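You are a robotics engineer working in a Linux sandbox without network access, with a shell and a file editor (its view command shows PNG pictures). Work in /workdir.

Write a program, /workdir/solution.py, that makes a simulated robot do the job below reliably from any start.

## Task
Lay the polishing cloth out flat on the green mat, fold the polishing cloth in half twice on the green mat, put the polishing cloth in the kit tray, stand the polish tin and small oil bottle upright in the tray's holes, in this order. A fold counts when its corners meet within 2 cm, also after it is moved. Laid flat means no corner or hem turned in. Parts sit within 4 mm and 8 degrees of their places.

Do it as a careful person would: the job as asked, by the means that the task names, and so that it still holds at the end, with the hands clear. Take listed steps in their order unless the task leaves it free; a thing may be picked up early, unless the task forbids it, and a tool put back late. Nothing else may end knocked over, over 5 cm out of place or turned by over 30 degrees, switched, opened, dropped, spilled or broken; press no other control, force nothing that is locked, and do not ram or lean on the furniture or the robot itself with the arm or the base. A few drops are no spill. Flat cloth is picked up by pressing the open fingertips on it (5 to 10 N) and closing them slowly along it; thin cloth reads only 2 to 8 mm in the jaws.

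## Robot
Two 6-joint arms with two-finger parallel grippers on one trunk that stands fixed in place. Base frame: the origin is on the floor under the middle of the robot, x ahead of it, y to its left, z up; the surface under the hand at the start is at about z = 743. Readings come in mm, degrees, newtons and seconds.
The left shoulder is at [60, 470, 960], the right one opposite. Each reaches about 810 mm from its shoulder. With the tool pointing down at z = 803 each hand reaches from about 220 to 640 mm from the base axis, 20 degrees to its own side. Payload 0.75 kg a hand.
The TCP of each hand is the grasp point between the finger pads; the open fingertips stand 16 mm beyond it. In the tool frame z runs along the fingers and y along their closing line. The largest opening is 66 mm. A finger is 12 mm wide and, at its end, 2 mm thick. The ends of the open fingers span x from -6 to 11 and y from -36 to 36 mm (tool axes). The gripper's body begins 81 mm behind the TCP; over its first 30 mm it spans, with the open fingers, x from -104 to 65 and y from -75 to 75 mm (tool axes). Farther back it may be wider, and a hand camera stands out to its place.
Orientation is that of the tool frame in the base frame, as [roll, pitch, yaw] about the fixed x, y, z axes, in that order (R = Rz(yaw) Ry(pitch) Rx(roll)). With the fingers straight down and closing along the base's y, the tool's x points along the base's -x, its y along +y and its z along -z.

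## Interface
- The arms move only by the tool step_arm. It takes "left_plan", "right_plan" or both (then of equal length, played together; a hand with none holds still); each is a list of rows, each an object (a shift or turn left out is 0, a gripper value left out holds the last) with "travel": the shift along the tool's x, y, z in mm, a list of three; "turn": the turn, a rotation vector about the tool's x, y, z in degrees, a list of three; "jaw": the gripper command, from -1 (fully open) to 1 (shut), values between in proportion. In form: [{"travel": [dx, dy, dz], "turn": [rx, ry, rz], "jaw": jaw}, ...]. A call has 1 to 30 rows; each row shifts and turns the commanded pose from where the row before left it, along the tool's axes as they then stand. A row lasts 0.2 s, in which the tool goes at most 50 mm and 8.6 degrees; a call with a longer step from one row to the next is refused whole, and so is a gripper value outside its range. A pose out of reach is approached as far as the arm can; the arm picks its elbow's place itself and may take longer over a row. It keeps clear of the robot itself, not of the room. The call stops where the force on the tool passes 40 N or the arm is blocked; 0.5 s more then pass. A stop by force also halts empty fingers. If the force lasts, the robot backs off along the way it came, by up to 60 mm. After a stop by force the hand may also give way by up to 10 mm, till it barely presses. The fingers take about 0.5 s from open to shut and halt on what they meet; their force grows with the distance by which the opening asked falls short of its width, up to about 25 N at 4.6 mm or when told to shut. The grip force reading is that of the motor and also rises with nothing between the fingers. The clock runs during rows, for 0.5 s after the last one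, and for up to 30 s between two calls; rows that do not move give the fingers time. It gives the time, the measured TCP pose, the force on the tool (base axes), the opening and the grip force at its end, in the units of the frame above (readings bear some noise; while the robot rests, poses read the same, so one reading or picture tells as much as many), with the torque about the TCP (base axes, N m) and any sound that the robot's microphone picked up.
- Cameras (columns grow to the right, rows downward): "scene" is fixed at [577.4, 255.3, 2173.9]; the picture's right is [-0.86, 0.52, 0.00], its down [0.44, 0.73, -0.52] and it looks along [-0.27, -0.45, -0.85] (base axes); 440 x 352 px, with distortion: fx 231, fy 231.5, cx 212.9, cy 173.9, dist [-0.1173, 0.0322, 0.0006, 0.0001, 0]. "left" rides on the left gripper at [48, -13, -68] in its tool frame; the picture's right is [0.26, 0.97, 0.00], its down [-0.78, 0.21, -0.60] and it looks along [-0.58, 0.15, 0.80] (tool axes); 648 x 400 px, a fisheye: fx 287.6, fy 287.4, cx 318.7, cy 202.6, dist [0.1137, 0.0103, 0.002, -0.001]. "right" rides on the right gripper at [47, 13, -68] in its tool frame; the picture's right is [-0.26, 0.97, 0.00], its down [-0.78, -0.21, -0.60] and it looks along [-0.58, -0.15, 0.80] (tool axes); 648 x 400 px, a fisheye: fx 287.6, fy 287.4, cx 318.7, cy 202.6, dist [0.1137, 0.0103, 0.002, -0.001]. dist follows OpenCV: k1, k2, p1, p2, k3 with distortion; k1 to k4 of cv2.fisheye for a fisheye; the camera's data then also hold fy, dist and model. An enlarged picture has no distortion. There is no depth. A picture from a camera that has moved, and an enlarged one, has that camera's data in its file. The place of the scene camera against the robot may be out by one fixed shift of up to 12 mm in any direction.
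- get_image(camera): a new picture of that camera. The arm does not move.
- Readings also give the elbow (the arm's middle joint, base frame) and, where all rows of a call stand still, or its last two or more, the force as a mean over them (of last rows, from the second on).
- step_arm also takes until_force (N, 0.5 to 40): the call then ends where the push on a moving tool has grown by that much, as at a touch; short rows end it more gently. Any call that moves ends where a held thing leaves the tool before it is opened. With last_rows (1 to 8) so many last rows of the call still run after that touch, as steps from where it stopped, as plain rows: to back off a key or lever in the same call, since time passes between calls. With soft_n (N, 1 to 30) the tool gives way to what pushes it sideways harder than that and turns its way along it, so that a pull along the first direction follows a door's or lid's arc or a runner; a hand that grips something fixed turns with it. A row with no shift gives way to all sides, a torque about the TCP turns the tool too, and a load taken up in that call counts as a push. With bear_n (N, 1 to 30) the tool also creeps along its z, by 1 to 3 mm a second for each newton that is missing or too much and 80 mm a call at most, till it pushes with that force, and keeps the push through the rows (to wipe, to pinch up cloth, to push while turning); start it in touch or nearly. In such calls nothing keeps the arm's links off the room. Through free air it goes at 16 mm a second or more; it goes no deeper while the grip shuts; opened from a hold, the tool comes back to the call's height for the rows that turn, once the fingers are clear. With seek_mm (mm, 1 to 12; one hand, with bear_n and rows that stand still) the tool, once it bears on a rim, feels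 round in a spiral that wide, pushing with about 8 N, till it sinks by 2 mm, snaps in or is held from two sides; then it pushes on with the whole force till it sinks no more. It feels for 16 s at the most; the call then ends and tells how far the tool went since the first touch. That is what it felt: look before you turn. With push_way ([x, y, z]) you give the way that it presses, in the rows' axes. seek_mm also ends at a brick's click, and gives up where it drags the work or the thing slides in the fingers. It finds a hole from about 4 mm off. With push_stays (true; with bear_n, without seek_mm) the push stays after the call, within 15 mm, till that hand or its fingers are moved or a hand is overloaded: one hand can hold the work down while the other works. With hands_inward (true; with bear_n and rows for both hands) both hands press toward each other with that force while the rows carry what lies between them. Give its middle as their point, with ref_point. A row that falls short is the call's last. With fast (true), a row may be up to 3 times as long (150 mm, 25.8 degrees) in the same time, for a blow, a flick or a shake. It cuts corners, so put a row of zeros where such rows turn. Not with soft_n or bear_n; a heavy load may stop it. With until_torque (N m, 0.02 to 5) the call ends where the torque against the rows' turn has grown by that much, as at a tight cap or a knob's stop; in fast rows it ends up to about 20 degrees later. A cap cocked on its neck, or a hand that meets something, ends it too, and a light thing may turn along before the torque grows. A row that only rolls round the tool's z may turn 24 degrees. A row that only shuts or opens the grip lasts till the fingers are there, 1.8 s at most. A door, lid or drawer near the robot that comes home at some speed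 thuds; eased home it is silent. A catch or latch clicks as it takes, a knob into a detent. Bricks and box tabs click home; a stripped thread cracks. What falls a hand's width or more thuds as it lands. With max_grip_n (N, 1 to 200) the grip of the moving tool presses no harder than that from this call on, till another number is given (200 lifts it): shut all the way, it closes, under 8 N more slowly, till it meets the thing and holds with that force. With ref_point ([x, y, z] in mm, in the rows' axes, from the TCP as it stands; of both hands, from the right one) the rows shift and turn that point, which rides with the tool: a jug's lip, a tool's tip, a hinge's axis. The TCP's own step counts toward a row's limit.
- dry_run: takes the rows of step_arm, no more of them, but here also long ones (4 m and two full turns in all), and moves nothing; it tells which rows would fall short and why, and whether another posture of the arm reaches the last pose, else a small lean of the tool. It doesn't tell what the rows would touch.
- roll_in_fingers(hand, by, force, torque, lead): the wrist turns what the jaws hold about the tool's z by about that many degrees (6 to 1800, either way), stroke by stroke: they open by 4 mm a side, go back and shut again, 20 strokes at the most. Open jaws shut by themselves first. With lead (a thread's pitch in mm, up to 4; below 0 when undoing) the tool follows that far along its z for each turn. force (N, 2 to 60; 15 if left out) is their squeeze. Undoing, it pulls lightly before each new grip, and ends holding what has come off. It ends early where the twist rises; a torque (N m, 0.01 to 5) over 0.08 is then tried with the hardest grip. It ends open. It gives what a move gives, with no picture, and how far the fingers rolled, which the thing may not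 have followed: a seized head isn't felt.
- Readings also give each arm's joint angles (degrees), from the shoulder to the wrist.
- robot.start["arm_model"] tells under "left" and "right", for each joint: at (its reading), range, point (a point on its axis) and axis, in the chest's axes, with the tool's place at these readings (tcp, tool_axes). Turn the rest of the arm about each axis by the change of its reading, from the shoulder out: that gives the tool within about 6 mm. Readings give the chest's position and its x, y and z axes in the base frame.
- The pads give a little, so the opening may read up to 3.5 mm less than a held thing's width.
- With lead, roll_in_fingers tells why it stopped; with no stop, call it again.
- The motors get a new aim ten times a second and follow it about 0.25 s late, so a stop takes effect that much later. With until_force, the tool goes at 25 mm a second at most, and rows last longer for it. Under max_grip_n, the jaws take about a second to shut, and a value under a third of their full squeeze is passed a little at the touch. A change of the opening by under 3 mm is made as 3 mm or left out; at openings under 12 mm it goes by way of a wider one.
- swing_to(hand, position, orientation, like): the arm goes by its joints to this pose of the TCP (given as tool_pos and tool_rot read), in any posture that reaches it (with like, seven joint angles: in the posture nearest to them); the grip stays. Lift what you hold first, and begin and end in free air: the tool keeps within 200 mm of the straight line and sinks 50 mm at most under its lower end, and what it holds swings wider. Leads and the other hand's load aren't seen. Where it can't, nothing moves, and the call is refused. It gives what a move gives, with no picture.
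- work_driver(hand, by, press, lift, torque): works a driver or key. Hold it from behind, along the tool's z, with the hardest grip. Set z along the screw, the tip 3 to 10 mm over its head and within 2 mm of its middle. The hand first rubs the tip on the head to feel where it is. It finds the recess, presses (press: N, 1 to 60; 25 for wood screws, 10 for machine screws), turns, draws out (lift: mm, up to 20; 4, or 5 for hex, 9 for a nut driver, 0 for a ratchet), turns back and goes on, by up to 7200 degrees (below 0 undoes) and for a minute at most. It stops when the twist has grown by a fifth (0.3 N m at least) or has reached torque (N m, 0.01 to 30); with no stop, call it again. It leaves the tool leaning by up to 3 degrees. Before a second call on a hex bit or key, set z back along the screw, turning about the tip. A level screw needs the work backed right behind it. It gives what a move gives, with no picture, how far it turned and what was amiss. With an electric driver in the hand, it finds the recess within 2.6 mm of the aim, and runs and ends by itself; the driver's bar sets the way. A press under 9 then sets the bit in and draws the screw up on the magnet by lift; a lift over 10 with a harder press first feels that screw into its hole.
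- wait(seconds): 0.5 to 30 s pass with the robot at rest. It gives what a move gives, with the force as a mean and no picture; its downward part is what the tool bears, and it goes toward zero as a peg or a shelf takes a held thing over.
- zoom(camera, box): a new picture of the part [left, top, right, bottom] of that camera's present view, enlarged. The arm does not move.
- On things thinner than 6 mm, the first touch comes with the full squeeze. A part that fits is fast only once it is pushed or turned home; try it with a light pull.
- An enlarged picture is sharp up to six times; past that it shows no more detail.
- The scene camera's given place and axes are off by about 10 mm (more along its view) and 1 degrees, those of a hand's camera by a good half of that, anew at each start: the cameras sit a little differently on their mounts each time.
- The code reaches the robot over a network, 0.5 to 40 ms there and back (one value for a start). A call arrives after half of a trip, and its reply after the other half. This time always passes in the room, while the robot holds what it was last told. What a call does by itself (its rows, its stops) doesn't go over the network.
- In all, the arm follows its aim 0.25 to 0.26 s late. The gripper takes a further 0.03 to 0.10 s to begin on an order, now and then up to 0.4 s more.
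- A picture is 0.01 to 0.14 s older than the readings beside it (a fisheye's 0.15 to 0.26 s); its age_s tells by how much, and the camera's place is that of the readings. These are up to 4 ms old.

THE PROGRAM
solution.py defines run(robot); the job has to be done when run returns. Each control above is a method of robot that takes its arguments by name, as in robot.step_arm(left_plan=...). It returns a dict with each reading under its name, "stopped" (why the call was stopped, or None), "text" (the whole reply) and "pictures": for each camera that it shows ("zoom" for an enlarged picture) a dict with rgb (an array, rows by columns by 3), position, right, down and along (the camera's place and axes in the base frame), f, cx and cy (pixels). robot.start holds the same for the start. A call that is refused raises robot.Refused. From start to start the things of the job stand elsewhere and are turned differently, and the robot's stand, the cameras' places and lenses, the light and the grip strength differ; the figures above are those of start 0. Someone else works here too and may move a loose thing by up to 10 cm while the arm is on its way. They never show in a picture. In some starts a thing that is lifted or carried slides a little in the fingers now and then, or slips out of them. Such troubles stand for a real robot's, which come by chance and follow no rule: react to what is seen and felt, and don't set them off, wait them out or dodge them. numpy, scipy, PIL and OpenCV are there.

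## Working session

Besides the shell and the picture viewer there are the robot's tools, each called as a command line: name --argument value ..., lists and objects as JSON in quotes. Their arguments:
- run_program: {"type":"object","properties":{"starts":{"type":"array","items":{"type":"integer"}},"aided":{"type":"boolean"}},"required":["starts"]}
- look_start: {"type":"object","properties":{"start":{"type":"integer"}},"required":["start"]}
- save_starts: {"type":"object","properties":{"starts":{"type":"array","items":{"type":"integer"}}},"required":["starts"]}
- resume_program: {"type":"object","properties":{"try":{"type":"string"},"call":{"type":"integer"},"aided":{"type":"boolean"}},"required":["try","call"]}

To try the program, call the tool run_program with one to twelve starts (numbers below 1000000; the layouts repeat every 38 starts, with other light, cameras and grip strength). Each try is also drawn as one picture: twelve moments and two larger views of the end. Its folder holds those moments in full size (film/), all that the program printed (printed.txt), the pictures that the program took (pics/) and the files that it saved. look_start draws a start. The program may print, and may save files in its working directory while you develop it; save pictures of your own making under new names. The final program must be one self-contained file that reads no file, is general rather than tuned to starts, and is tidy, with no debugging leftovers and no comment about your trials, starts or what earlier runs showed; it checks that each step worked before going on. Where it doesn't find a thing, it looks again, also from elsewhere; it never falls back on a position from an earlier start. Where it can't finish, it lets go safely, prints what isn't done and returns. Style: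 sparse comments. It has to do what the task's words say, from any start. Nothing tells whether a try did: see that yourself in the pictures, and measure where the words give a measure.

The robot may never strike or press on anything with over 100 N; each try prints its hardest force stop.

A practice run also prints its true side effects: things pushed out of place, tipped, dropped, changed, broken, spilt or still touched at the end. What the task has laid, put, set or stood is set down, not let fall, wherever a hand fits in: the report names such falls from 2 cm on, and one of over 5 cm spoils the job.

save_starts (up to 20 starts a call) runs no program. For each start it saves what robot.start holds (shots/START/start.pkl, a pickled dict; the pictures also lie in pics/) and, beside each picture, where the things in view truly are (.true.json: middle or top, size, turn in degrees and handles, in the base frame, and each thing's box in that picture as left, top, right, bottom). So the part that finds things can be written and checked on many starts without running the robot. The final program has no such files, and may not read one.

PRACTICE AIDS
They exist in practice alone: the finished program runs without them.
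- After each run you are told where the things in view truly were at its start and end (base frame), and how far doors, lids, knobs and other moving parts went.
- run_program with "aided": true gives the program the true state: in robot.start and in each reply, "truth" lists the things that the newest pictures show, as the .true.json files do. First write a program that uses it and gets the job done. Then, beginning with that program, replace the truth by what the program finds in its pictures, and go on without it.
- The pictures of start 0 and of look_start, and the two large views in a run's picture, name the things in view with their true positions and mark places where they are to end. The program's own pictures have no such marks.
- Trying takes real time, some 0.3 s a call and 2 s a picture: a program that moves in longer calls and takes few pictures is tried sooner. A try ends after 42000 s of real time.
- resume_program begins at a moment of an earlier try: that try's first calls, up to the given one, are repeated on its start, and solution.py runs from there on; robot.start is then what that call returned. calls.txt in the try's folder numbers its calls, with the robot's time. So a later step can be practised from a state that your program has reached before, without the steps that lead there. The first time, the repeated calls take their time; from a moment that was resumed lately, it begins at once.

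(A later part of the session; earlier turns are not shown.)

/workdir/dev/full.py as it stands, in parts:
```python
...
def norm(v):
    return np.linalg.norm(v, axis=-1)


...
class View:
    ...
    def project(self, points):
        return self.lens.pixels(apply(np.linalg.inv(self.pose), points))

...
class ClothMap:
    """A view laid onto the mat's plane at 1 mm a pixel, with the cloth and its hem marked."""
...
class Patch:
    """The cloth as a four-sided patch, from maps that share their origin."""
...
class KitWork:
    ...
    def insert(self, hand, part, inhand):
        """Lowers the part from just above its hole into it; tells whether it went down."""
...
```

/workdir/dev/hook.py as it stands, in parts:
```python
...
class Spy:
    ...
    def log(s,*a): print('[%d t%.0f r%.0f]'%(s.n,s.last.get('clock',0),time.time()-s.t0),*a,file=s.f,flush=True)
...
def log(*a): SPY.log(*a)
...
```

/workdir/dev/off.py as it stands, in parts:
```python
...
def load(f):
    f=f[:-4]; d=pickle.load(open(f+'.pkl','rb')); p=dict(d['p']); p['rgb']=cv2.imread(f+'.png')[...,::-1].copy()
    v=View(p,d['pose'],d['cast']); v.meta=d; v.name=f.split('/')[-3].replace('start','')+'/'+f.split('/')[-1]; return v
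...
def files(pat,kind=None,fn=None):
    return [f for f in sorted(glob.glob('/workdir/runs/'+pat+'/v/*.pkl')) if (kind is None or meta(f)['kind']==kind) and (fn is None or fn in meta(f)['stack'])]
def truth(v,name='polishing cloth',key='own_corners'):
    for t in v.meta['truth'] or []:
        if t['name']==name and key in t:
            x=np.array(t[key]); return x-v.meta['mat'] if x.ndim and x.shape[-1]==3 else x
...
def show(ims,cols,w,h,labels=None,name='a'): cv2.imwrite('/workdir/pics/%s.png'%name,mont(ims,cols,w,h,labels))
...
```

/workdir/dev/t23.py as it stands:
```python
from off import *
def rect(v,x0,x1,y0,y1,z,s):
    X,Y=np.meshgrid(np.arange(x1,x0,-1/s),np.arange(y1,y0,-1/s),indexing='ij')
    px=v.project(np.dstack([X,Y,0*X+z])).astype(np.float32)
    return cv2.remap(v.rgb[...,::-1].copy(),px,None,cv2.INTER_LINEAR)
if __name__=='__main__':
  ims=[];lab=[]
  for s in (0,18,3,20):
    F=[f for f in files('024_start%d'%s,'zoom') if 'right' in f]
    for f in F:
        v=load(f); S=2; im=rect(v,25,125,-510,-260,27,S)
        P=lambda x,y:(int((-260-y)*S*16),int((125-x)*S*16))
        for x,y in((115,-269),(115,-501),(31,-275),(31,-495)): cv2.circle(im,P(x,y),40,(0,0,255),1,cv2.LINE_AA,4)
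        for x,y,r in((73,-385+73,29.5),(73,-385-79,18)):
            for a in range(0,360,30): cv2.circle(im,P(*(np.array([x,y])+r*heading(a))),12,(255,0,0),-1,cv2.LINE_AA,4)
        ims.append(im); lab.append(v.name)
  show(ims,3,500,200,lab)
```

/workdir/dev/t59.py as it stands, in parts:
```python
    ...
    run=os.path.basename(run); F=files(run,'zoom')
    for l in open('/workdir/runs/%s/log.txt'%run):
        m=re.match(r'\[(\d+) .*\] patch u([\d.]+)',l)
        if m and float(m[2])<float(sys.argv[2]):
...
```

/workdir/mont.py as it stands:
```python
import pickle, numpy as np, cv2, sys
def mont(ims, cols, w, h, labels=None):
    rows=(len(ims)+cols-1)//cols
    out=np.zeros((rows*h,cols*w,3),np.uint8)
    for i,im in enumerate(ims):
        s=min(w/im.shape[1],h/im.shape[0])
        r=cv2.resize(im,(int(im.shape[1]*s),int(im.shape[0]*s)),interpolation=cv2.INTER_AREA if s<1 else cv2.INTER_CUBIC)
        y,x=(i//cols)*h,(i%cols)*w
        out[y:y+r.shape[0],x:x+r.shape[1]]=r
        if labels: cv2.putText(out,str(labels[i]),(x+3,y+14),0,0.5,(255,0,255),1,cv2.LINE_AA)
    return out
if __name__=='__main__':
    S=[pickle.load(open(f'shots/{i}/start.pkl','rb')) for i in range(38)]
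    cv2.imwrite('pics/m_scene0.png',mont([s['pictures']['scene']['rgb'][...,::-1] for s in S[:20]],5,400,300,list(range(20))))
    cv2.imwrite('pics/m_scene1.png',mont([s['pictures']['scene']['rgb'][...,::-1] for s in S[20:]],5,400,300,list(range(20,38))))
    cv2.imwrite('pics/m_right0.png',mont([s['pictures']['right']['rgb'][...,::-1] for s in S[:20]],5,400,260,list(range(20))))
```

run_program --starts '[0,1,2,3,7,10,11,18,20,21,25,26]' --aided true

```text
start 0: the program ran to its end; ended at 366 s after 227 calls; force stops 0; side effects: none; picture: runs/068_start0/film.png
truly, at the start (base frame, mm): polishing cloth middle [527.0, -31.0, 758.0], its own corners [[487.0, 74.0, 751.0], [524.0, -35.0, 744.0], [611.0, -105.0, 747.0], [472.0, 26.0, 749.0]], 24% lying open; green mat top [493.0, -19.0, 743.0], turned -90.0 degrees; kit tray top [414.0, -404.0, 745.0], turned -90.0 degrees; polish tin middle [313.0, 280.0, 754.0], turned -92.0 degrees; small oil bottle middle [448.0, 271.0, 777.0], turned 172.0 degrees; kit tray middle [453.0, -404.0, 755.0], turned -90.0 degrees
truly, at the end (base frame, mm): polishing cloth middle [410.0, -364.0, 753.0], its own corners [[386.0, -234.0, 744.0], [395.0, -235.0, 745.0], [487.0, -321.0, 758.0], [455.0, -324.0, 764.0]], 33% lying open; green mat top [493.0, -19.0, 743.0], turned -90.0 degrees; kit tray top [414.0, -404.0, 745.0], turned -90.0 degrees; polish tin middle [313.0, 280.0, 754.0], turned -92.0 degrees; small oil bottle middle [448.0, 271.0, 777.0], turned 172.0 degrees; kit tray middle [453.0, -404.0, 755.0], turned -90.0 degrees; four-slot shelf middle [483.0, 680.0, 746.0], turned -90.0 degrees; teal dowel middle [402.0, -749.0, 783.0], turned -90.0 degrees; teal dowel middle [440.0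, -749.0, 783.0], turned -90.0 degrees; teal dowel middle [478.0, -749.0, 783.0], turned -90.0 degrees

start 1: the program ran to its end; ended at 390 s after 243 calls; force stops 0; side effects: none; picture: runs/068_start1/film.png
truly, at the start (base frame, mm): polishing cloth middle [370.0, 15.0, 760.0], its own corners [[332.0, 120.0, 744.0], [368.0, 17.0, 744.0], [432.0, -127.0, 744.0], [307.0, 67.0, 744.0]], 27% lying open; green mat top [393.0, 81.0, 743.0], turned -90.0 degrees; kit tray top [314.0, -304.0, 745.0], turned -90.0 degrees; polish tin middle [351.0, 391.0, 754.0], turned -119.0 degrees; small oil bottle middle [595.0, 386.0, 777.0], turned -56.0 degrees; four-slot shelf middle [383.0, 780.0, 746.0], turned -90.0 degrees; three-slot shelf middle [473.0, 780.0, 746.0], turned -90.0 degrees; kit tray middle [353.0, -304.0, 755.0], turned -90.0 degrees; sample fob middle [554.0, 766.0, 760.0], turned -90.0 degrees; sample fob middle [554.0, 719.0, 760.0], turned -90.0 degrees; yellow sample disc middle [602.0, 731.0, 773.0], turned -90.0 degrees; red sample disc middle [602.0, 789.0, 773.0], turned -90.0 degrees; sample holder middle [578.0, 790.0, 748.0], turned -90.0 degrees
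truly, at the end (base frame, mm): polishing cloth middle [439.0, 18.0, 744.0], its own corners [[594.0, -152.0, 745.0], [604.0, 174.0, 750.0], [283.0, 184.0, 747.0], [286.0, -127.0, 755.0]], 98% lying open; green mat top [393.0, 81.0, 743.0], turned -90.0 degrees; kit tray top [314.0, -304.0, 745.0], turned -90.0 degrees; polish tin middle [351.0, 391.0, 754.0], turned -119.0 degrees; small oil bottle middle [595.0, 386.0, 777.0], turned -56.0 degrees; kit tray middle [353.0, -304.0, 755.0], turned -90.0 degrees
EXC Failure('the polishing cloth could not be laid flat')

start 2: the program ran to its end; ended at 403 s after 263 calls; force stops 0; side effects: none; picture: runs/068_start2/film.png
truly, at the start (base frame, mm): polishing cloth middle [461.0, 38.0, 761.0], its own corners [[397.0, 115.0, 745.0], [430.0, 17.0, 744.0], [559.0, -60.0, 744.0], [391.0, 71.0, 749.0]], 19% lying open; green mat top [443.0, 31.0, 743.0], turned -90.0 degrees; kit tray top [364.0, -354.0, 745.0], turned -90.0 degrees; polish tin middle [328.0, 341.0, 754.0], turned 94.0 degrees; small oil bottle middle [399.0, 339.0, 777.0], turned 99.0 degrees; kit tray middle [403.0, -354.0, 755.0], turned -90.0 degrees
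truly, at the end (base frame, mm): polishing cloth middle [364.0, -345.0, 750.0], its own corners [[280.0, -275.0, 762.0], [295.0, -269.0, 746.0], [302.0, -263.0, 759.0], [307.0, -264.0, 755.0]], 27% lying open; green mat top [443.0, 31.0, 743.0], turned -90.0 degrees; kit tray top [364.0, -354.0, 745.0], turned -90.0 degrees; polish tin middle [328.0, 341.0, 754.0], turned 94.0 degrees; small oil bottle middle [399.0, 339.0, 777.0], turned 99.0 degrees; kit tray middle [403.0, -354.0, 755.0], turned -90.0 degrees; teal dowel middle [352.0, -699.0, 783.0], turned -90.0 degrees; teal dowel middle [390.0, -699.0, 783.0], turned -90.0 degrees; teal dowel middle [428.0, -699.0, 783.0], turned -90.0 degrees; teal dowel middle [466.0, -699.0, 783.0], turned -90.0 degrees; dowel holder middle [428.0, -699.0, 751.0], turned -90.0 degrees; teal dowel middle [504.0, -699.0, 783.0], turned -90.0 degrees; four-slot shelf middle [433.0, 730.0, 746.0], turned -90.0 degrees

start 3: the program ran to its end; ended at 231 s after 150 calls; force stops 0; side effects: none; picture: runs/068_start3/film.png
truly, at the start (base frame, mm): polishing cloth middle [380.0, 110.0, 761.0], its own corners [[317.0, 189.0, 744.0], [388.0, 115.0, 744.0], [488.0, 10.0, 744.0], [319.0, 130.0, 748.0]], 21% lying open; green mat top [443.0, 131.0, 743.0], turned -90.0 degrees; kit tray top [364.0, -254.0, 745.0], turned -90.0 degrees; polish tin middle [497.0, 422.0, 754.0], turned 90.0 degrees; small oil bottle middle [262.0, 423.0, 777.0], turned -114.0 degrees; kit tray middle [403.0, -254.0, 755.0], turned -90.0 degrees
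truly, at the end (base frame, mm): polishing cloth middle [366.0, -251.0, 750.0], its own corners [[287.0, -172.0, 747.0], [289.0, -188.0, 754.0], [302.0, -179.0, 766.0], [305.0, -174.0, 747.0]], 25% lying open; green mat top [443.0, 131.0, 743.0], turned -90.0 degrees; kit tray top [364.0, -254.0, 745.0], turned -90.0 degrees; polish tin middle [497.0, 422.0, 754.0], turned 90.0 degrees; small oil bottle middle [262.0, 423.0, 777.0], turned -114.0 degrees; kit tray middle [403.0, -254.0, 755.0], turned -90.0 degrees; teal dowel middle [352.0, -599.0, 783.0], turned -90.0 degrees; teal dowel middle [390.0, -599.0, 783.0], turned -90.0 degrees; teal dowel middle [428.0, -599.0, 783.0], turned -90.0 degrees; teal dowel middle [466.0, -599.0, 783.0], turned -90.0 degrees; dowel holder middle [428.0, -599.0, 751.0], turned -90.0 degrees; teal dowel middle [504.0, -599.0, 783.0], turned -90.0 degrees

start 7: the program ran to its end; ended at 238 s after 156 calls; force stops 0; side effects: none; picture: runs/068_start7/film.png
truly, at the start (base frame, mm): polishing cloth middle [419.0, -140.0, 759.0], its own corners [[383.0, -40.0, 744.0], [418.0, -135.0, 744.0], [520.0, -235.0, 744.0], [349.0, -121.0, 744.0]], 27% lying open; green mat top [393.0, -69.0, 743.0], turned -90.0 degrees; kit tray top [314.0, -454.0, 745.0], turned -90.0 degrees; polish tin middle [251.0, 242.0, 754.0], turned 137.0 degrees; small oil bottle middle [504.0, 246.0, 777.0], turned 69.0 degrees; kit tray middle [353.0, -454.0, 755.0], turned -90.0 degrees
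truly, at the end (base frame, mm): polishing cloth middle [316.0, -448.0, 749.0], its own corners [[236.0, -373.0, 746.0], [248.0, -370.0, 753.0], [250.0, -356.0, 751.0], [240.0, -370.0, 751.0]], 26% lying open; green mat top [393.0, -69.0, 743.0], turned -90.0 degrees; kit tray top [314.0, -454.0, 745.0], turned -90.0 degrees; polish tin middle [251.0, 242.0, 754.0], turned 137.0 degrees; small oil bottle middle [504.0, 246.0, 777.0], turned 69.0 degrees; kit tray middle [353.0, -454.0, 755.0], turned -90.0 degrees; four-slot shelf middle [383.0, 630.0, 746.0], turned -90.0 degrees; teal dowel middle [302.0, -799.0, 783.0], turned -90.0 degrees; teal dowel middle [340.0, -799.0, 783.0], turned -90.0 degrees; teal dowel middle [378.0, -799.0, 783.0], turned -90.0 degrees

start 10: the program ran to its end; ended at 227 s after 148 calls; force stops 0; side effects: none; picture: runs/068_start10/film.png
truly, at the start (base frame, mm): polishing cloth middle [373.0, -40.0, 757.0], its own corners [[345.0, 59.0, 753.0], [378.0, -47.0, 744.0], [452.0, -190.0, 747.0], [308.0, 12.0, 744.0]], 27% lying open; green mat top [393.0, -19.0, 743.0], turned -90.0 degrees; kit tray top [314.0, -404.0, 745.0], turned -90.0 degrees; polish tin middle [247.0, 307.0, 754.0], turned 86.0 degrees; small oil bottle middle [528.0, 299.0, 777.0], turned 171.0 degrees; kit tray middle [353.0, -404.0, 755.0], turned -90.0 degrees
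truly, at the end (base frame, mm): polishing cloth middle [305.0, -354.0, 762.0], its own corners [[309.0, -228.0, 744.0], [362.0, -319.0, 778.0], [372.0, -318.0, 747.0], [355.0, -252.0, 780.0]], 27% lying open; green mat top [393.0, -19.0, 743.0], turned -90.0 degrees; kit tray top [314.0, -404.0, 745.0], turned -90.0 degrees; polish tin middle [247.0, 307.0, 754.0], turned 86.0 degrees; small oil bottle middle [528.0, 299.0, 777.0], turned 171.0 degrees; kit tray middle [353.0, -404.0, 755.0], turned -90.0 degrees; teal dowel middle [302.0, -749.0, 783.0], turned -90.0 degrees; teal dowel middle [340.0, -749.0, 783.0], turned -90.0 degrees

start 11: the program ran to its end; ended at 273 s after 180 calls; force stops 0; side effects: none; picture: runs/068_start11/film.png
truly, at the start (base frame, mm): polishing cloth middle [401.0, -46.0, 757.0], its own corners [[327.0, 48.0, 744.0], [412.0, -49.0, 744.0], [512.0, -138.0, 744.0], [331.0, -57.0, 744.0]], 27% lying open; green mat top [393.0, 31.0, 743.0], turned -90.0 degrees; kit tray top [314.0, -354.0, 745.0], turned -90.0 degrees; polish tin middle [355.0, 324.0, 754.0], turned 81.0 degrees; small oil bottle middle [434.0, 327.0, 777.0], turned 94.0 degrees; kit tray middle [353.0, -354.0, 755.0], turned -90.0 degrees
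truly, at the end (base frame, mm): polishing cloth middle [314.0, -345.0, 749.0], its own corners [[244.0, -256.0, 755.0], [243.0, -278.0, 768.0], [243.0, -295.0, 782.0], [235.0, -275.0, 746.0]], 26% lying open; green mat top [393.0, 31.0, 743.0], turned -90.0 degrees; kit tray top [314.0, -354.0, 745.0], turned -90.0 degrees; polish tin middle [355.0, 324.0, 754.0], turned 81.0 degrees; small oil bottle middle [434.0, 327.0, 777.0], turned 94.0 degrees; kit tray middle [353.0, -354.0, 755.0], turned -90.0 degrees; teal dowel middle [302.0, -699.0, 783.0], turned -90.0 degrees; teal dowel middle [340.0, -699.0, 783.0], turned -90.0 degrees; teal dowel middle [378.0, -699.0, 783.0], turned -90.0 degrees; teal dowel middle [416.0, -699.0, 783.0], turned -90.0 degrees; dowel holder middle [378.0, -699.0, 751.0], turned -90.0 degrees; teal dowel middle [454.0, -699.0, 783.0], turned -90.0 degrees; four-slot shelf middle [383.0, 730.0, 746.0], turned -90.0 degrees

start 18: the program ran to its end; ended at 418 s after 268 calls; force stops 0; side effects: none; picture: runs/068_start18/film.png
truly, at the start (base frame, mm): polishing cloth middle [522.0, -119.0, 756.0], its own corners [[451.0, -15.0, 744.0], [534.0, -125.0, 744.0], [637.0, -224.0, 744.0], [450.0, -128.0, 744.0]], 28% lying open; green mat top [543.0, -69.0, 743.0], turned -90.0 degrees; kit tray top [464.0, -454.0, 745.0], turned -90.0 degrees; polish tin middle [521.0, 280.0, 754.0], turned -161.0 degrees; small oil bottle middle [559.0, 208.0, 777.0], turned 171.0 degrees; four-slot shelf middle [533.0, 630.0, 746.0], turned -90.0 degrees; three-slot shelf middle [623.0, 630.0, 746.0], turned -90.0 degrees; kit tray middle [503.0, -454.0, 755.0], turned -90.0 degrees; sample fob middle [704.0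, 616.0, 760.0], turned -90.0 degrees; sample fob middle [704.0, 569.0, 760.0], turned -90.0 degrees; sample holder middle [728.0, 640.0, 748.0], turned -90.0 degrees; red sample disc middle [752.0, 639.0, 773.0], turned -90.0 degrees; yellow sample disc middle [752.0, 581.0, 773.0], turned -90.0 degrees
truly, at the end (base frame, mm): polishing cloth middle [503.0, -3.0, 745.0], its own corners [[341.0, -163.0, 747.0], [656.0, -165.0, 745.0], [666.0, 157.0, 744.0], [351.0, 150.0, 748.0]], 97% lying open; green mat top [543.0, -69.0, 743.0], turned -90.0 degrees; kit tray top [464.0, -454.0, 745.0], turned -90.0 degrees; polish tin middle [521.0, 280.0, 754.0], turned -161.0 degrees; small oil bottle middle [559.0, 208.0, 777.0], turned 171.0 degrees; kit tray middle [503.0, -454.0, 755.0], turned -90.0 degrees
EXC Failure('the polishing cloth could not be laid flat')

start 20: the program ran to its end; ended at 225 s after 138 calls; force stops 0; side effects: none; picture: runs/068_start20/film.png
truly, at the start (base frame, mm): polishing cloth middle [432.0, 46.0, 760.0], its own corners [[352.0, 112.0, 744.0], [425.0, 29.0, 744.0], [572.0, 14.0, 744.0], [357.0, 48.0, 753.0]], 21% lying open; green mat top [443.0, 81.0, 743.0], turned -90.0 degrees; kit tray top [364.0, -304.0, 745.0], turned -90.0 degrees; polish tin middle [618.0, 404.0, 754.0], turned -167.0 degrees; small oil bottle middle [300.0, 378.0, 777.0], turned -22.0 degrees; kit tray middle [403.0, -304.0, 755.0], turned -90.0 degrees
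truly, at the end (base frame, mm): polishing cloth middle [360.0, -308.0, 749.0], its own corners [[280.0, -228.0, 746.0], [282.0, -241.0, 757.0], [294.0, -221.0, 758.0], [290.0, -237.0, 747.0]], 26% lying open; green mat top [443.0, 81.0, 743.0], turned -90.0 degrees; kit tray top [364.0, -304.0, 745.0], turned -90.0 degrees; polish tin middle [618.0, 404.0, 754.0], turned -167.0 degrees; small oil bottle middle [300.0, 378.0, 777.0], turned -22.0 degrees; kit tray middle [403.0, -304.0, 755.0], turned -90.0 degrees; teal dowel middle [352.0, -649.0, 783.0], turned -90.0 degrees; teal dowel middle [390.0, -649.0, 783.0], turned -90.0 degrees; teal dowel middle [428.0, -649.0, 783.0], turned -90.0 degrees

start 21: the program ran to its end; ended at 369 s after 230 calls; force stops 0; side effects: none; picture: runs/068_start21/film.png
truly, at the start (base frame, mm): polishing cloth middle [471.0, -24.0, 758.0], its own corners [[387.0, 30.0, 744.0], [482.0, -38.0, 744.0], [614.0, -57.0, 756.0], [391.0, -19.0, 745.0]], 24% lying open; green mat top [443.0, -69.0, 743.0], turned -90.0 degrees; kit tray top [364.0, -454.0, 745.0], turned -90.0 degrees; polish tin middle [392.0, 234.0, 754.0], turned -136.0 degrees; small oil bottle middle [477.0, 231.0, 777.0], turned 65.0 degrees; kit tray middle [403.0, -454.0, 755.0], turned -90.0 degrees
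truly, at the end (base frame, mm): polishing cloth middle [369.0, -447.0, 750.0], its own corners [[317.0, -345.0, 767.0], [291.0, -368.0, 747.0], [282.0, -392.0, 749.0], [309.0, -371.0, 757.0]], 29% lying open; green mat top [443.0, -69.0, 743.0], turned -90.0 degrees; kit tray top [364.0, -454.0, 745.0], turned -90.0 degrees; polish tin middle [392.0, 234.0, 754.0], turned -136.0 degrees; small oil bottle middle [477.0, 231.0, 777.0], turned 65.0 degrees; kit tray middle [403.0, -454.0, 755.0], turned -90.0 degrees; four-slot shelf middle [433.0, 630.0, 746.0], turned -90.0 degrees; teal dowel middle [352.0, -799.0, 783.0], turned -90.0 degrees; sample fob middle [604.0, 570.0, 760.0], turned -90.0 degrees; teal dowel middle [390.0, -799.0, 783.0], turned -90.0 degrees; teal dowel middle [428.0, -799.0, 783.0], turned -90.0 degrees; teal dowel middle [466.0, -799.0, 783.0], turned -90.0 degrees; dowel holder middle [428.0, -799.0, 751.0], turned -90.0 degrees; yellow sample disc middle [652.0, 581.0, 773.0], turned -90.0 degrees; teal dowel middle [504.0, -799.0, 783.0], turned -90.0 degrees

start 25: the program ran to its end; ended at 325 s after 219 calls; force stops 0; side effects: none; picture: runs/068_start25/film.png
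truly, at the start (base frame, mm): polishing cloth middle [459.0, 85.0, 756.0], its own corners [[372.0, 138.0, 744.0], [453.0, 63.0, 744.0], [587.0, 59.0, 749.0], [372.0, 69.0, 744.0]], 25% lying open; green mat top [493.0, 81.0, 743.0], turned -90.0 degrees; kit tray top [414.0, -304.0, 745.0], turned -90.0 degrees; polish tin middle [329.0, 388.0, 754.0], turned 165.0 degrees; small oil bottle middle [512.0, 371.0, 777.0], turned 117.0 degrees
truly, at the end (base frame, mm): polishing cloth middle [442.0, -7.0, 758.0], its own corners [[419.0, 79.0, 745.0], [459.0, -34.0, 744.0], [530.0, -72.0, 744.0], [497.0, 99.0, 747.0]], 25% lying open; green mat top [493.0, 81.0, 743.0], turned -90.0 degrees; kit tray top [414.0, -304.0, 745.0], turned -90.0 degrees; polish tin middle [329.0, 388.0, 754.0], turned 165.0 degrees; small oil bottle middle [512.0, 371.0, 777.0], turned 117.0 degrees; kit tray middle [453.0, -304.0, 755.0], turned -90.0 degrees

start 26: the program ran to its end; ended at 303 s after 193 calls; force stops 0; side effects: none; picture: runs/068_start26/film.png
truly, at the start (base frame, mm): polishing cloth middle [347.0, 136.0, 759.0], its own corners [[265.0, 191.0, 744.0], [342.0, 139.0, 744.0], [487.0, 90.0, 744.0], [275.0, 114.0, 744.0]], 27% lying open; green mat top [393.0, 131.0, 743.0], turned -90.0 degrees; kit tray top [314.0, -254.0, 745.0], turned -90.0 degrees; polish tin middle [280.0, 436.0, 754.0], turned 155.0 degrees; small oil bottle middle [506.0, 416.0, 777.0], turned 86.0 degrees; kit tray middle [353.0, -254.0, 755.0], turned -90.0 degrees
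truly, at the end (base frame, mm): polishing cloth middle [326.0, -246.0, 749.0], its own corners [[246.0, -170.0, 751.0], [245.0, -178.0, 746.0], [274.0, -146.0, 746.0], [268.0, -154.0, 746.0]], 27% lying open; green mat top [393.0, 131.0, 743.0], turned -90.0 degrees; kit tray top [314.0, -254.0, 745.0], turned -90.0 degrees; polish tin middle [280.0, 436.0, 754.0], turned 155.0 degrees; small oil bottle middle [506.0, 416.0, 777.0], turned 86.0 degrees; kit tray middle [353.0, -254.0, 755.0], turned -90.0 degrees; teal dowel middle [302.0, -599.0, 783.0], turned -90.0 degrees; teal dowel middle [340.0, -599.0, 783.0], turned -90.0 degrees; teal dowel middle [378.0, -599.0, 783.0], turned -90.0 degrees; teal dowel middle [416.0, -599.0, 783.0], turned -90.0 degrees; dowel holder middle [378.0, -599.0, 751.0], turned -90.0 degrees; teal dowel middle [454.0, -599.0, 783.0], turned -90.0 degrees
```

```bash
cd /workdir; python3 dev/sp.py '068*'
```

```text
0: <34 a0.24> p11[1.1 3.5] lay132/156 <63 a0.52> p21[2.2 1.8] lay232/238 <102 a0.88> p12[1.5 1.8] lay272/276 <137 a0.99 u1.0> p11[1.8 2.2] fold <161 [326 164 333 162] b [1 1 8 3] r7 s15 a0.51 [5 100 100 100]  MIS [9, 17]> p11[5.1 5.1] fold <186 [166 177 187 163] b [3 1 28 3] r20 s22 a0.28 [4 100 100 3]  MIS 50> p1[66.0 2.0] pack <227 [158 235 206 190] b [23 25 16 47] r29 s64 a0.33 [14 90 62 62]  MIS 134> t366
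1: <38 a0.28> p11[1.9 1.6] lay168/169 <76 a0.64> p11[1.4 1.9] lay224/223 <104 a0.97 u2.3> p22[1.9 1.9] lay288/261 <143 a0.99 u1.1> p11[1.8 1.8] lay276/281 <170 a1.00 u1.4> p22[1.4 1.6] lay292/278 <197 a1.00 u1.5> p11[1.8 1.6] lay208/198 <225 a0.84> p22[1.8 1.9] lay276/283 devmod.Failure: the polishing cloth could not be laid flat t390
10: <34 a0.27> p11[1.6 1.6] lay292/297 <59 a0.99 u0.5> p11[1.9 1.9] fold <82 [328 159 335 163] b [1 1 11 6] r9 s11 a0.51 [3 100 100 100]  MIS [37, 44]> p11[5.0 7.0] fold <110 [178 163 178 163] b [10 14 44 61] r50 s37 a0.20 [7 85 92 0]  MIS 108> p1[65.7 1.9] pack <148 [208 299 156 131] b [12 57 8 26] r23 s75 a0.30 [13 74 62 68]  MIS 110> t227
11: <34 a0.28> p12[2.2 1.9] lay264/243 <62 a0.97 u2.1> p22[2.2 2.2] lay284/259 <86 a0.98 u1.0> p11[2.2 2.2] fold <110 [326 162 331 164] b [1 6 18 14] r13 s15 a0.50 [5 100 100 100]  MIS [35, 17]> p11[9.9 5.3] fold <136 [166 165 171 164] b [3 3 8 5] r7 s18 a0.26 [5 100 99 7]  MIS 46> p1[66.0 1.9] pack <180 [160 168 169 169] b [7 14 1 8] r15 s13 a0.26 [12 74 85 100]  MIS 47> t273
18: <38 a0.29> p21[1.8 1.8] lay304/348 <82 a0.59> p12[2.6 1.8] lay368/379 <122 a0.48> p1[1.3 65.5] trail <151 a0.32> p21[1.8 1.6] lay212/271 <182 a0.77> p21[1.8 1.6] lay336/312 <223 a0.76> p21[1.8 1.6] lay228/259 <252 a0.97 u1.3> p11[1.6 1.6] lay240/238 devmod.Failure: the polishing cloth could not be laid flat t418
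2: <38 a0.19> p1[2.0 65.9] trail <63 a0.28> p12[2.1 1.8] lay312/285 <103 a0.71> p12[2.0 2.2] lay132/111 <131 a0.43> p11[2.0 1.1] lay168/203 <159 a0.84> p21[2.0 1.5] lay288/279 <182 a1.00 u1.1> p11[2.2 2.1] fold <205 [329 157 327 157] b [1 2 3 18] r15 s11 a0.49 [5 100 91 90]  MIS [21, 47]> p11[5.9 5.0] fold <231 [164 180 167 157] b [3 17 5 6] r15 s11 a0.26 [10 94 98 4]  MIS 44> p1[65.8 2.0] pack <263 [155 168 177 174] b [3 2 7 13] r10 s13 a0.27 [6 65 96 100]  MIS 29> t403
20: <34 a0.21> p12[1.6 1.2] lay284/291 <59 a0.98 u0.5> p11[2.3 2.0] fold <83 [331 158 334 167] b [1 0 5 5] r4 s10 a0.51 [2 100 100 100]  MIS [21, 16]> p11[4.3 5.5] fold <106 [165 169 178 166] b [1 1 16 6] r13 s18 a0.27 [2 100 100 7]  MIS 27> p1[65.9 2.7] pack <138 [163 162 171 171] b [2 5 0 12] r10 s18 a0.26 [18 52 100 100]  MIS 23> t225
21: <38 a0.24> p11[1.9 1.7] lay136/150 <65 a0.54> p21[1.9 2.4] lay260/249 <92 a0.97 u1.4> p21[1.8 2.0] lay272/278 <127 a1.00 u0.6> p11[1.9 2.2] fold <151 [326 161 337 161] b [1 1 3 7] r5 s9 a0.51 [4 100 100 100]  MIS [8, 20]> p11[5.5 5.2] fold <177 [162 180 193 161] b [10 1 32 3] r23 s30 a0.28 [5 100 100 5]  MIS 43> p1[65.6 2.2] pack <230 [164 172 180 212] b [7 4 1 29] r22 s48 a0.30 [24 72 100 100]  MIS 61> t368
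25: <38 a0.25> p11[2.2 1.9] lay268/347 <86 a0.69> p21[2.2 1.9] lay252/240 <124 a0.98 u1.1> p11[1.9 1.9] lay256/258 <150 a0.99 u1.3> p12[1.9 1.9] lay264/257 <176 a0.99 u0.8> p11[2.2 2.2] fold <200 [339 162 313 160] b [2 1 3 2] r16 s12 a0.50 [7 93 100 100]  MIS [45, 80]> p11[4.8 6.3] foldFAIL t318
26: <38 a0.27> p21[1.6 1.9] lay272/245 <69 a0.98 u1.6> p21[1.6 1.3] lay260/245 <107 a1.00 u0.7> p11[1.9 2.2] fold <131 [324 165 340 162] b [2 1 7 13] r10 s13 a0.51 [3 100 100 100]  MIS [26, 13]> p11[5.3 4.8] fold <160 [171 166 167 163] b [6 1 10 4] r8 s18 a0.26 [1 100 98 7]  MIS 53> p1[66.0 1.8] pack <193 [159 167 182 179] b [2 1 4 18] r20 s16 a0.28 [19 77 88 100]  MIS 43> t302
3: <38 a0.21> p11[2.2 1.5] lay260/292 <66 a0.98 u0.7> p11[2.2 2.0] fold <90 [328 160 333 166] b [1 1 9 5] r6 s10 a0.51 [3 100 100 100]  MIS [22, 6]> p11[5.9 5.3] fold <117 [167 172 162 162] b [7 6 12 1] r10 s15 a0.26 [6 100 100 4]  MIS 24> p1[65.8 2.2] pack <150 [157 163 172 164] b [1 9 2 19] r12 s25 a0.25 [16 49 100 100]  MIS 25> t231
7: <38 a0.27> p22[1.5 1.5] lay280/261 <62 a0.99 u0.6> p11[1.9 1.9] fold <85 [331 160 334 164] b [1 0 8 3] r6 s10 a0.51 [3 100 100 100]  MIS [44, 8]> p11[4.6 4.9] fold <111 [167 173 170 161] b [3 2 15 1] r11 s14 a0.26 [4 100 100 3]  MIS 34> p1[66.1 1.9] pack <156 [161 163 177 176] b [1 3 1 13] r10 s13 a0.27 [24 77 100 100]  MIS 22> t238
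```

```bash
cd /workdir/dev; python3 t43.py '068*' 'CHECKPOINT flat' 182 100 1.35 5
```

```text
10
```

View /workdir/pics/a.png

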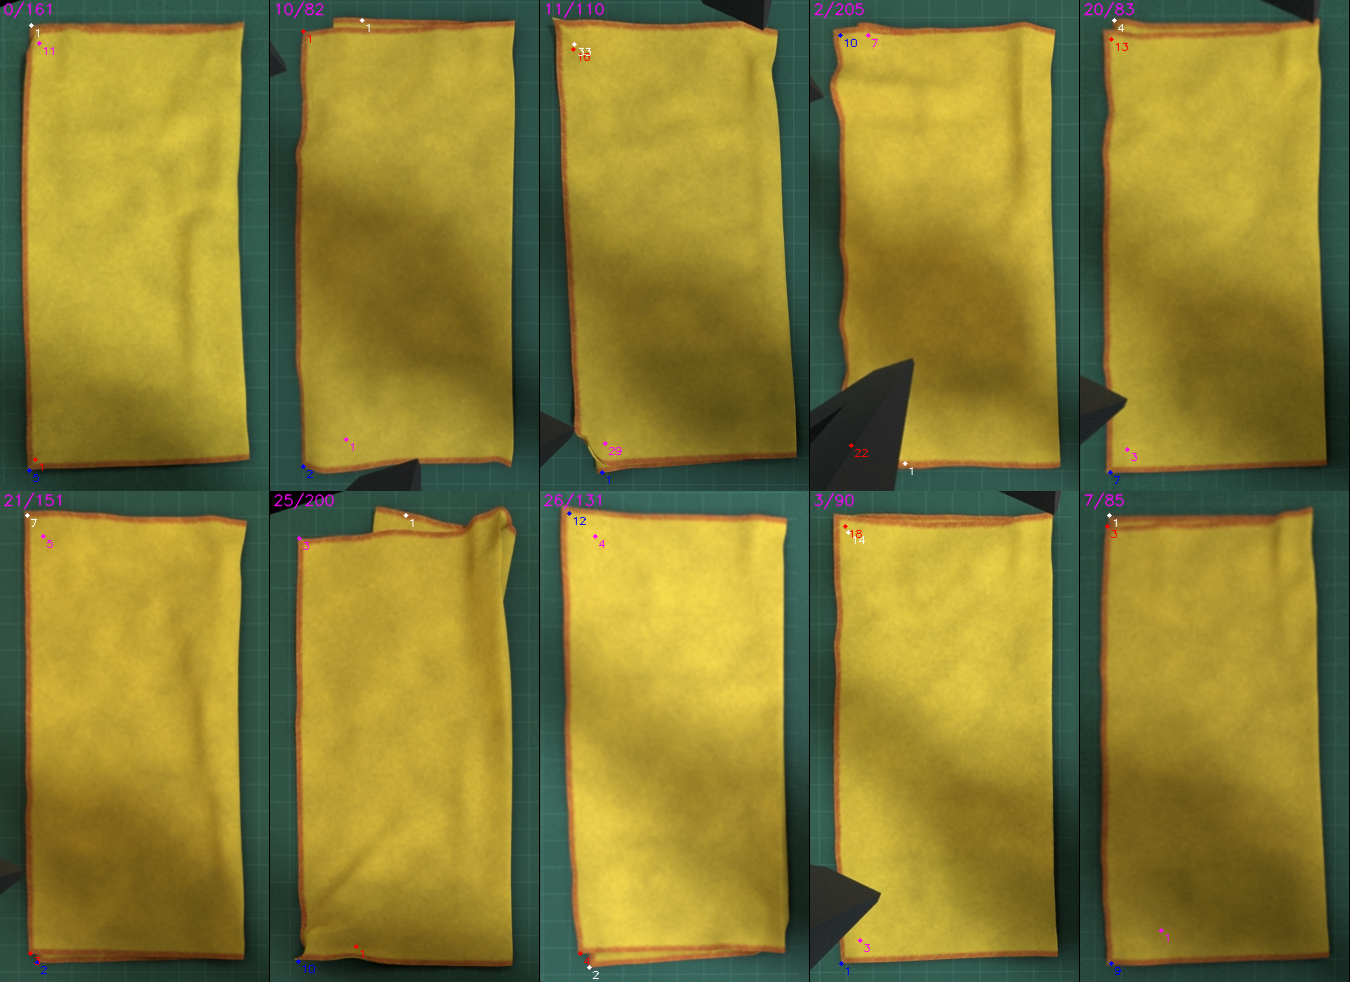

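```bash
cd /workdir; cat > dev/t61.py <<'E'
# corners in the frame of each surveyed patch from the last flat on
import sys,glob,re,os,ast,numpy as np
n=np.linalg.norm
for d in sorted(sum([glob.glob('/workdir/runs/'+p) for p in sys.argv[1].split(',')],[])):
    L=[l for l in open(d+'/log.txt') if '] patch' in l or 'CHECKPOINT flat' in l]
    for i,l in enumerate(L):
        if 'CHECKPOINT' in l:
            C=np.array(ast.literal_eval(re.search(r'\[\[.*\]\]',L[i-1])[0]),float)
            print(os.path.basename(d)[9:],'sides',n(C-np.roll(C,-1,0),axis=1).round().astype(int),'d%d/%d'%(n(C[0]-C[2]),n(C[1]-C[3])),'z',C[:,2].astype(int),'near',np.argsort(C[:,0])[:2],re.search(r' b (\[.*?\] r\d+ s\d+)',L[i-1])[1])
E
python3 dev/t61.py '068*'; cd dev; python3 t43.py '068*' 'CHECKPOINT strip' 130 130 1.2 5
```

```text
0 sides [326 310 314 313] d459/433 z [1 6 4 8] near [1 2] [ 1. 11.  4.  4.] r8 s6
10 sides [320 321 312 318] d463/434 z [3 2 1 5] near [2 3] [4. 2. 1. 5.] r4 s6
11 sides [308 318 306 302] d449/422 z [16  4 18 17] near [1 0] [11.  5.  9.  1.] r8 s9
2 sides [305 315 317 311] d457/423 z [ 2 22  3  7] near [3 2] [ 6.  3. 12.  3.] r11 s6
20 sides [315 317 311 320] d460/432 z [ 3  3 10  1] near [2 3] [4. 2. 1. 4.] r5 s6
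21 sides [324 323 319 315] d463/442 z [4 2 1 1] near [0 3] [6. 2. 3. 1.] r4 s6
25 sides [317 317 325 311] d455/442 z [ 9 14  2  3] near [2 1] [5. 2. 4. 9.] r7 s6
26 sides [322 319 318 317] d465/436 z [ 1  2  1 11] near [2 3] [8. 1. 6. 2.] r6 s7
3 sides [319 320 301 319] d454/435 z [1 1 1 1] near [2 3] [5. 3. 2. 8.] r5 s5
7 sides [319 315 321 327] d462/444 z [3 1 1 3] near [3 2] [4. 5. 4. 1.] r4 s7
9
```

View /workdir/pics/a.png

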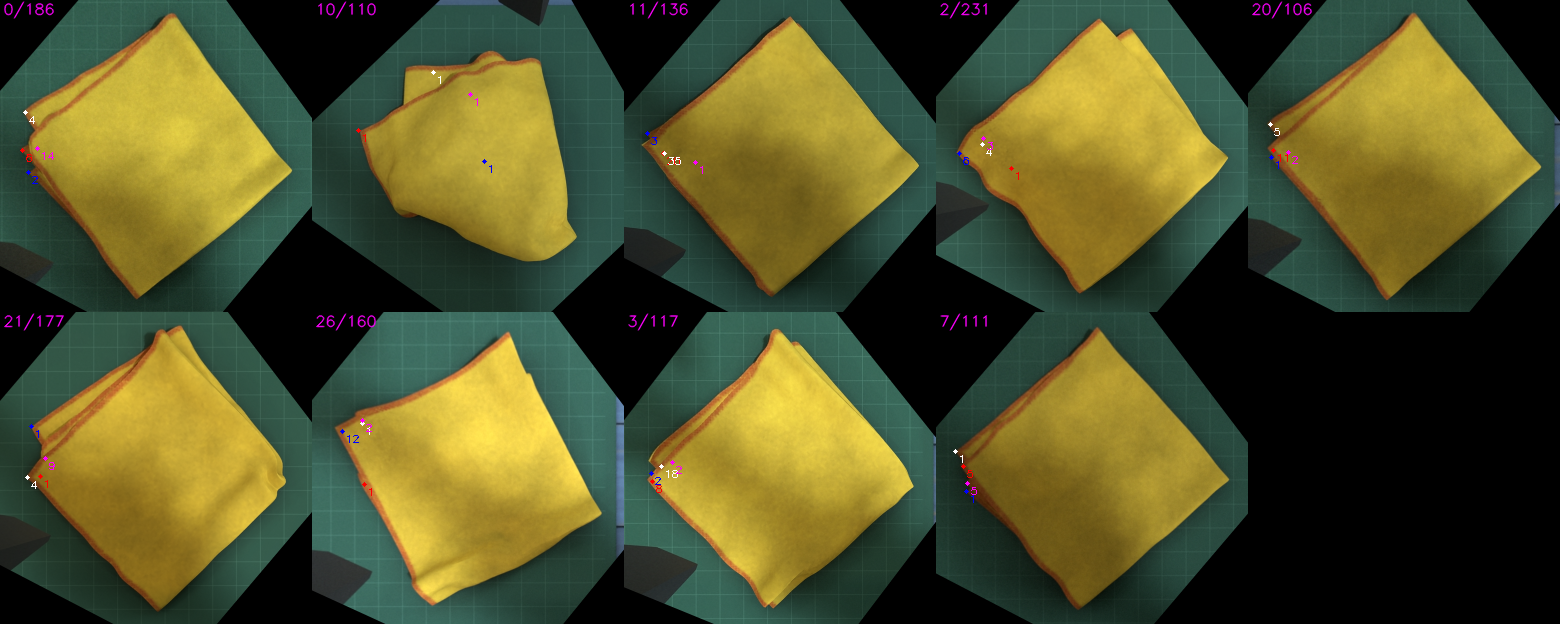

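```bash
cd /workdir/dev; cat > /tmp/a.py <<'E'
import sys; sys.path.insert(0,'/workdir/dev')
from off import *
F=[files(os.path.basename(r),'zoom','peek') for r in sorted(glob.glob('/workdir/runs/068*'))]; F=[f[-1] for f in F if f]
ims=[]
for f in F:
    v=load(f); im=v.rgb[...,::-1].copy()
    for t,col in zip(truth(v),((255,0,0),(0,0,255),(255,255,255),(255,0,255))): cv2.circle(im,tuple(v.project(t).astype(int).tolist()),3,col,-1)
    ims.append(im)
show(ims,3,540,333,[f.split('/')[-3] for f in F])
E
python3 /tmp/a.py
```

```text
(no output)
```

View /workdir/pics/a.png

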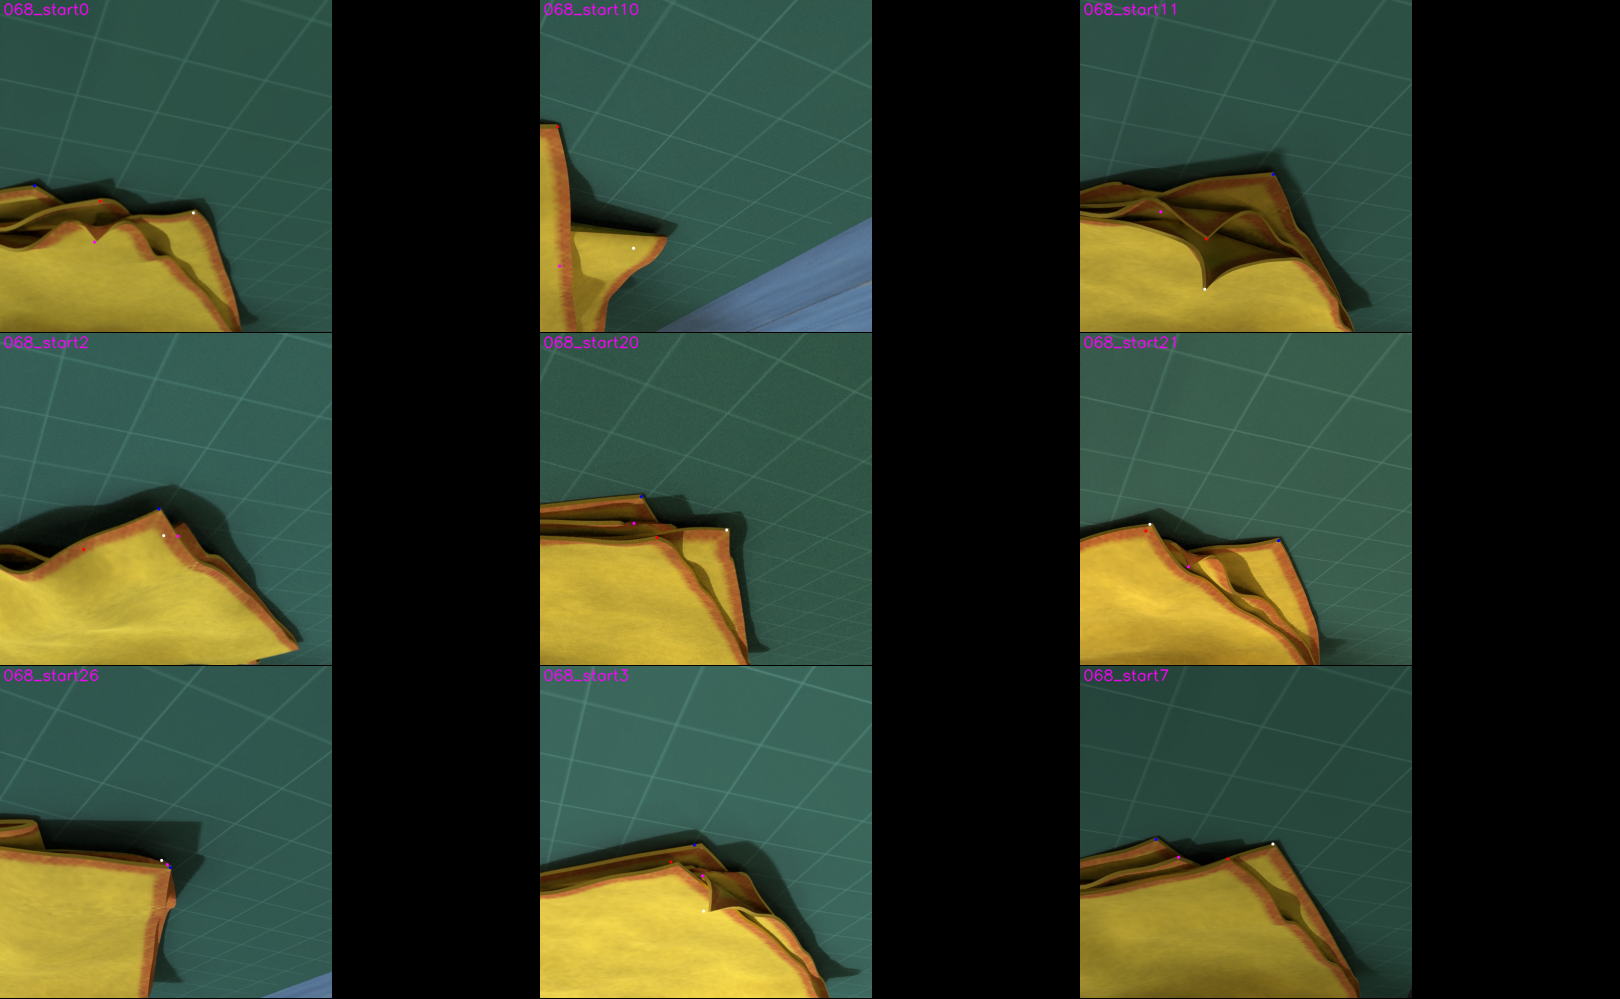

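```bash
cd /workdir/dev; cat > t62.py <<'E'
# shear of flats from fitted edges
from off import *
import re
for run in sorted(sum([glob.glob('/workdir/runs/'+p) for p in sys.argv[1].split(',')],[])):
    run=os.path.basename(run); F=files(run,'zoom'); o=[]
    for l in open('/workdir/runs/%s/log.txt'%run):
        m=re.match(r'\[(\d+) .*\] patch u([\d.]+)',l)
        if m and float(m[2])<2.2:
            n=int(m[1]); V=[load(f) for f in [f for f in F if int(os.path.basename(f)[:4])<=n][-2:]]; T=truth(V[1])
            if T is None: continue
            P=Patch([ClothMap(v,T.mean(0)) for v in V]); C=P.corners[[np.argmin(norm(P.corners-t[:2])) for t in T]]
            o.append('n%d%d s%+d (%d)'%(*sorted(np.argsort(T[:,0])[:2]),(norm(C[0]-C[2])-norm(C[1]-C[3]))/1.414,P.sides.mean()))
        elif m: o.append('.')
    print(run.replace('start',''),*o)
E
python3 t62.py '068*,053*,040*'
```

```text
040_0 . . . n12 s+6 (326) . . .
040_10 . n23 s+14 (322) . . . . . . n03 s+6 (323) . . .
040_11 . . n01 s+3 (325) . . .
040_20 . n23 s+11 (322) . . . . . n23 s+8 (323) .
040_21 . . . n03 s+2 (325) n03 s+0 (325) . . .
040_26 . n23 s+12 (323) n23 s+10 (324) . . . . . . n12 s+0 (322) . . n03 s+3 (324)
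040_28 . . n03 s+10 (324) . . . . . . . . . .
040_3 . n23 s+13 (322) . . . . . . n01 s+4 (324) . . .
053_0 . . n03 s+7 (312) n23 s+5 (325)
053_11 . . n23 s+3 (322) n23 s+3 (324) n23 s+7 (325)
053_2 . . . . . .
053_20 . n23 s+14 (321)
053_25 . . . . . n23 s-8 (317)
053_26 . n23 s+13 (323) n23 s+9 (323) n23 s+9 (325)
053_28 . . n23 s+4 (325)
053_3 . n23 s+11 (322)
068_0 . . . n12 s+7 (323) . . .
068_1 . . . n12 s+5 (323) n12 s+8 (324) n12 s+5 (324) .
068_10 . n23 s+14 (323) . . .
068_11 . n23 s+4 (322) n01 s+5 (323) . . .
068_18 . . . . . . n03 s+9 (320)
068_2 . . . . . n23 s+4 (324) . . .
068_20 . n23 s+14 (322) . . .
068_21 . . n03 s+8 (321) n03 s+4 (325) . . .
068_25 . . n12 s+13 (322) n12 s+10 (323) n12 s+8 (323) .
068_26 . n23 s+14 (323) n23 s+9 (324) . . .
068_3 . n23 s+11 (322) . . .
068_7 . n23 s+14 (323) . . .
```

```bash
cd /workdir; tail -32 runs/053_start26/solution.py | cut -c1-220; cat dev/e26.py | cut -c1-200
```

```text
import glob
def run_no(): return max(int(os.path.basename(d)[:3]) for d in glob.glob('/workdir/runs/[0-9]*') if os.path.exists(d+'/film.png'))+1
def crimp(k):
    T=SPY.truth(); return (int(652-norm(T[k]-T[k-1])-norm(T[k]-T[k-3])),int(T[k,2])) if T is not None else (99,0)
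def slide(rig,h,pose,d,marks,z,press,gaps=None):
    arm=rig.arms[h]; P=lambda m,z:shifted(pose,at(m*d,z))
    rig.move({h:[P(marks[0],40),P(marks[0],22)]},70,{h:0},rest=1,close=True); rig.trim([h]); rig.move({h:P(marks[0],z)},30,close=True)
    if press: rig.jaws([h],[0,0],[press/2,press])
    M=np.concatenate([np.linspace(a,b,int(abs(b-a)/3)+2)[1:] for a,b in zip(marks,marks[1:])]+[[marks[-1]]*2])
    rig.follow({h:arm.solve(np.array([P(m,z) for m in M]))},None if gaps is None else {h:np.linspace(*gaps,len(M))},press)
    log('slid',(arm.pose-arm.target)[:3,3],arm.force)
    rig.move({h:P(marks[-1],60)},70,close=True)
def peek(rig,h,pose,c):
    rig.move({h:shifted(pose,60*UP)},70,{h:50},rest=2,close=True)
    rig.zoom(h,rig.look(h),ring_of(c,42))
@guarded
def run(robot):
    global SNAP
    SNAP=False
    rig=begin(robot); rig.calibrate(); true_things(rig); W=ClothWork(rig); W.TRIES=6
    P=W.spread(); checkpoint(rig,'flat',P=P); T=SPY.truth(); todo=[k for k in (1,3) if crimp(k)[0]>15]
    for k in todo:
        i=np.argmin(norm(P.corners-T[k,:2])); c=P.corners[i]; d=unit(P.centre-c); h=rig.nearer(c)
        poses,costs=W.pinch_options(h,c+10*d,d,0,3,40,0)
        if not len(poses): print(k,'far'); continue
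        pose=shifted(poses[np.argmin(costs)],at(-10*d,0)); rig.withdraw([OTHER[h]]); rig.swing({h:shifted(pose,60*UP)},{h:50}); peek(rig,h,pose,c+10*d); o=[crimp(k)]
        for name,a in (('sweep',([45,-10],3,0)),('out',([28,-4],0,2)),('open',([16,12],0,4,(0,34))),('inout',([14,34,12],0,3))):
            slide(rig,h,pose,d,*a); peek(rig,h,pose,c+10*d); o.append((name,*crimp(k)))
            if o[-1][1]<11: break
            n=ClothMap(rig.look(h),c).corner(c,P.inward[[i,i-1]],25)
            if n is not None: pose=shifted(pose,at(n-c,0)); o.append((n-c).round().tolist()); c=n
        print(k,h,*o)
def nudge(W,point,d,run=26):
    rig=W.rig; h=rig.nearer(point); arm=rig.arms[h]
    poses,costs=W.pinch_options(h,point,d,0,8,10,0); pose=poses[np.argmin(costs)]; P=lambda m,z:shifted(pose,at(m*d,z))
    rig.withdraw([OTHER[h]]); rig.swing({h:P(-run,60)},{h:0})
    rig.move({h:P(-run,16)},70,rest=1,close=True); rig.trim([h]); rig.move({h:P(-run,0)},30,close=True)
    rig.follow({h:arm.solve(np.array([P(m,0) for m in np.r_[np.linspace(-run,0,9),0,0]]))},None,1.5)
    log('slid',h,yt(pose),(arm.pose-arm.target)[:3,3],arm.force)
    rig.move({h:[P(-12,3),P(-20,60)]},60,close=True)
@guarded
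def run(robot):
    rig=begin(robot,['044_start10/ck_117.pkl','051_start10/ck_118.pkl','052_start10/ck_116.pkl'][run_no()-61]); W=ClothWork(rig); P=SPY.extra['P']
    rig.look('right'); T=SPY.truth(); i=np.argmin(norm(P.corners-T[:,:2].mean(0))); ways=-P.inward[[i-2,i-3]]; ways[1]=perp(ways[0])*np.sign(perp(ways[0])@ways[1])
    c=((T[:,:2]@ways.T).max(0)-4)@ways; print(((T[:,:2]-c)@ways.T).round().tolist())
    for d,o in (ways,ways[::-1]):
        nudge(W,c+5*o,d,32); rig.look(rig.nearer(c),False); T=SPY.truth(); print(((T[:,:2]-c)@ways.T).round().tolist(),T[:,2],int(norm(T[:,None]-T).max()))
    W.extent=box_of(P.centre,[100,100]); log('fold True'); W.survey()
```

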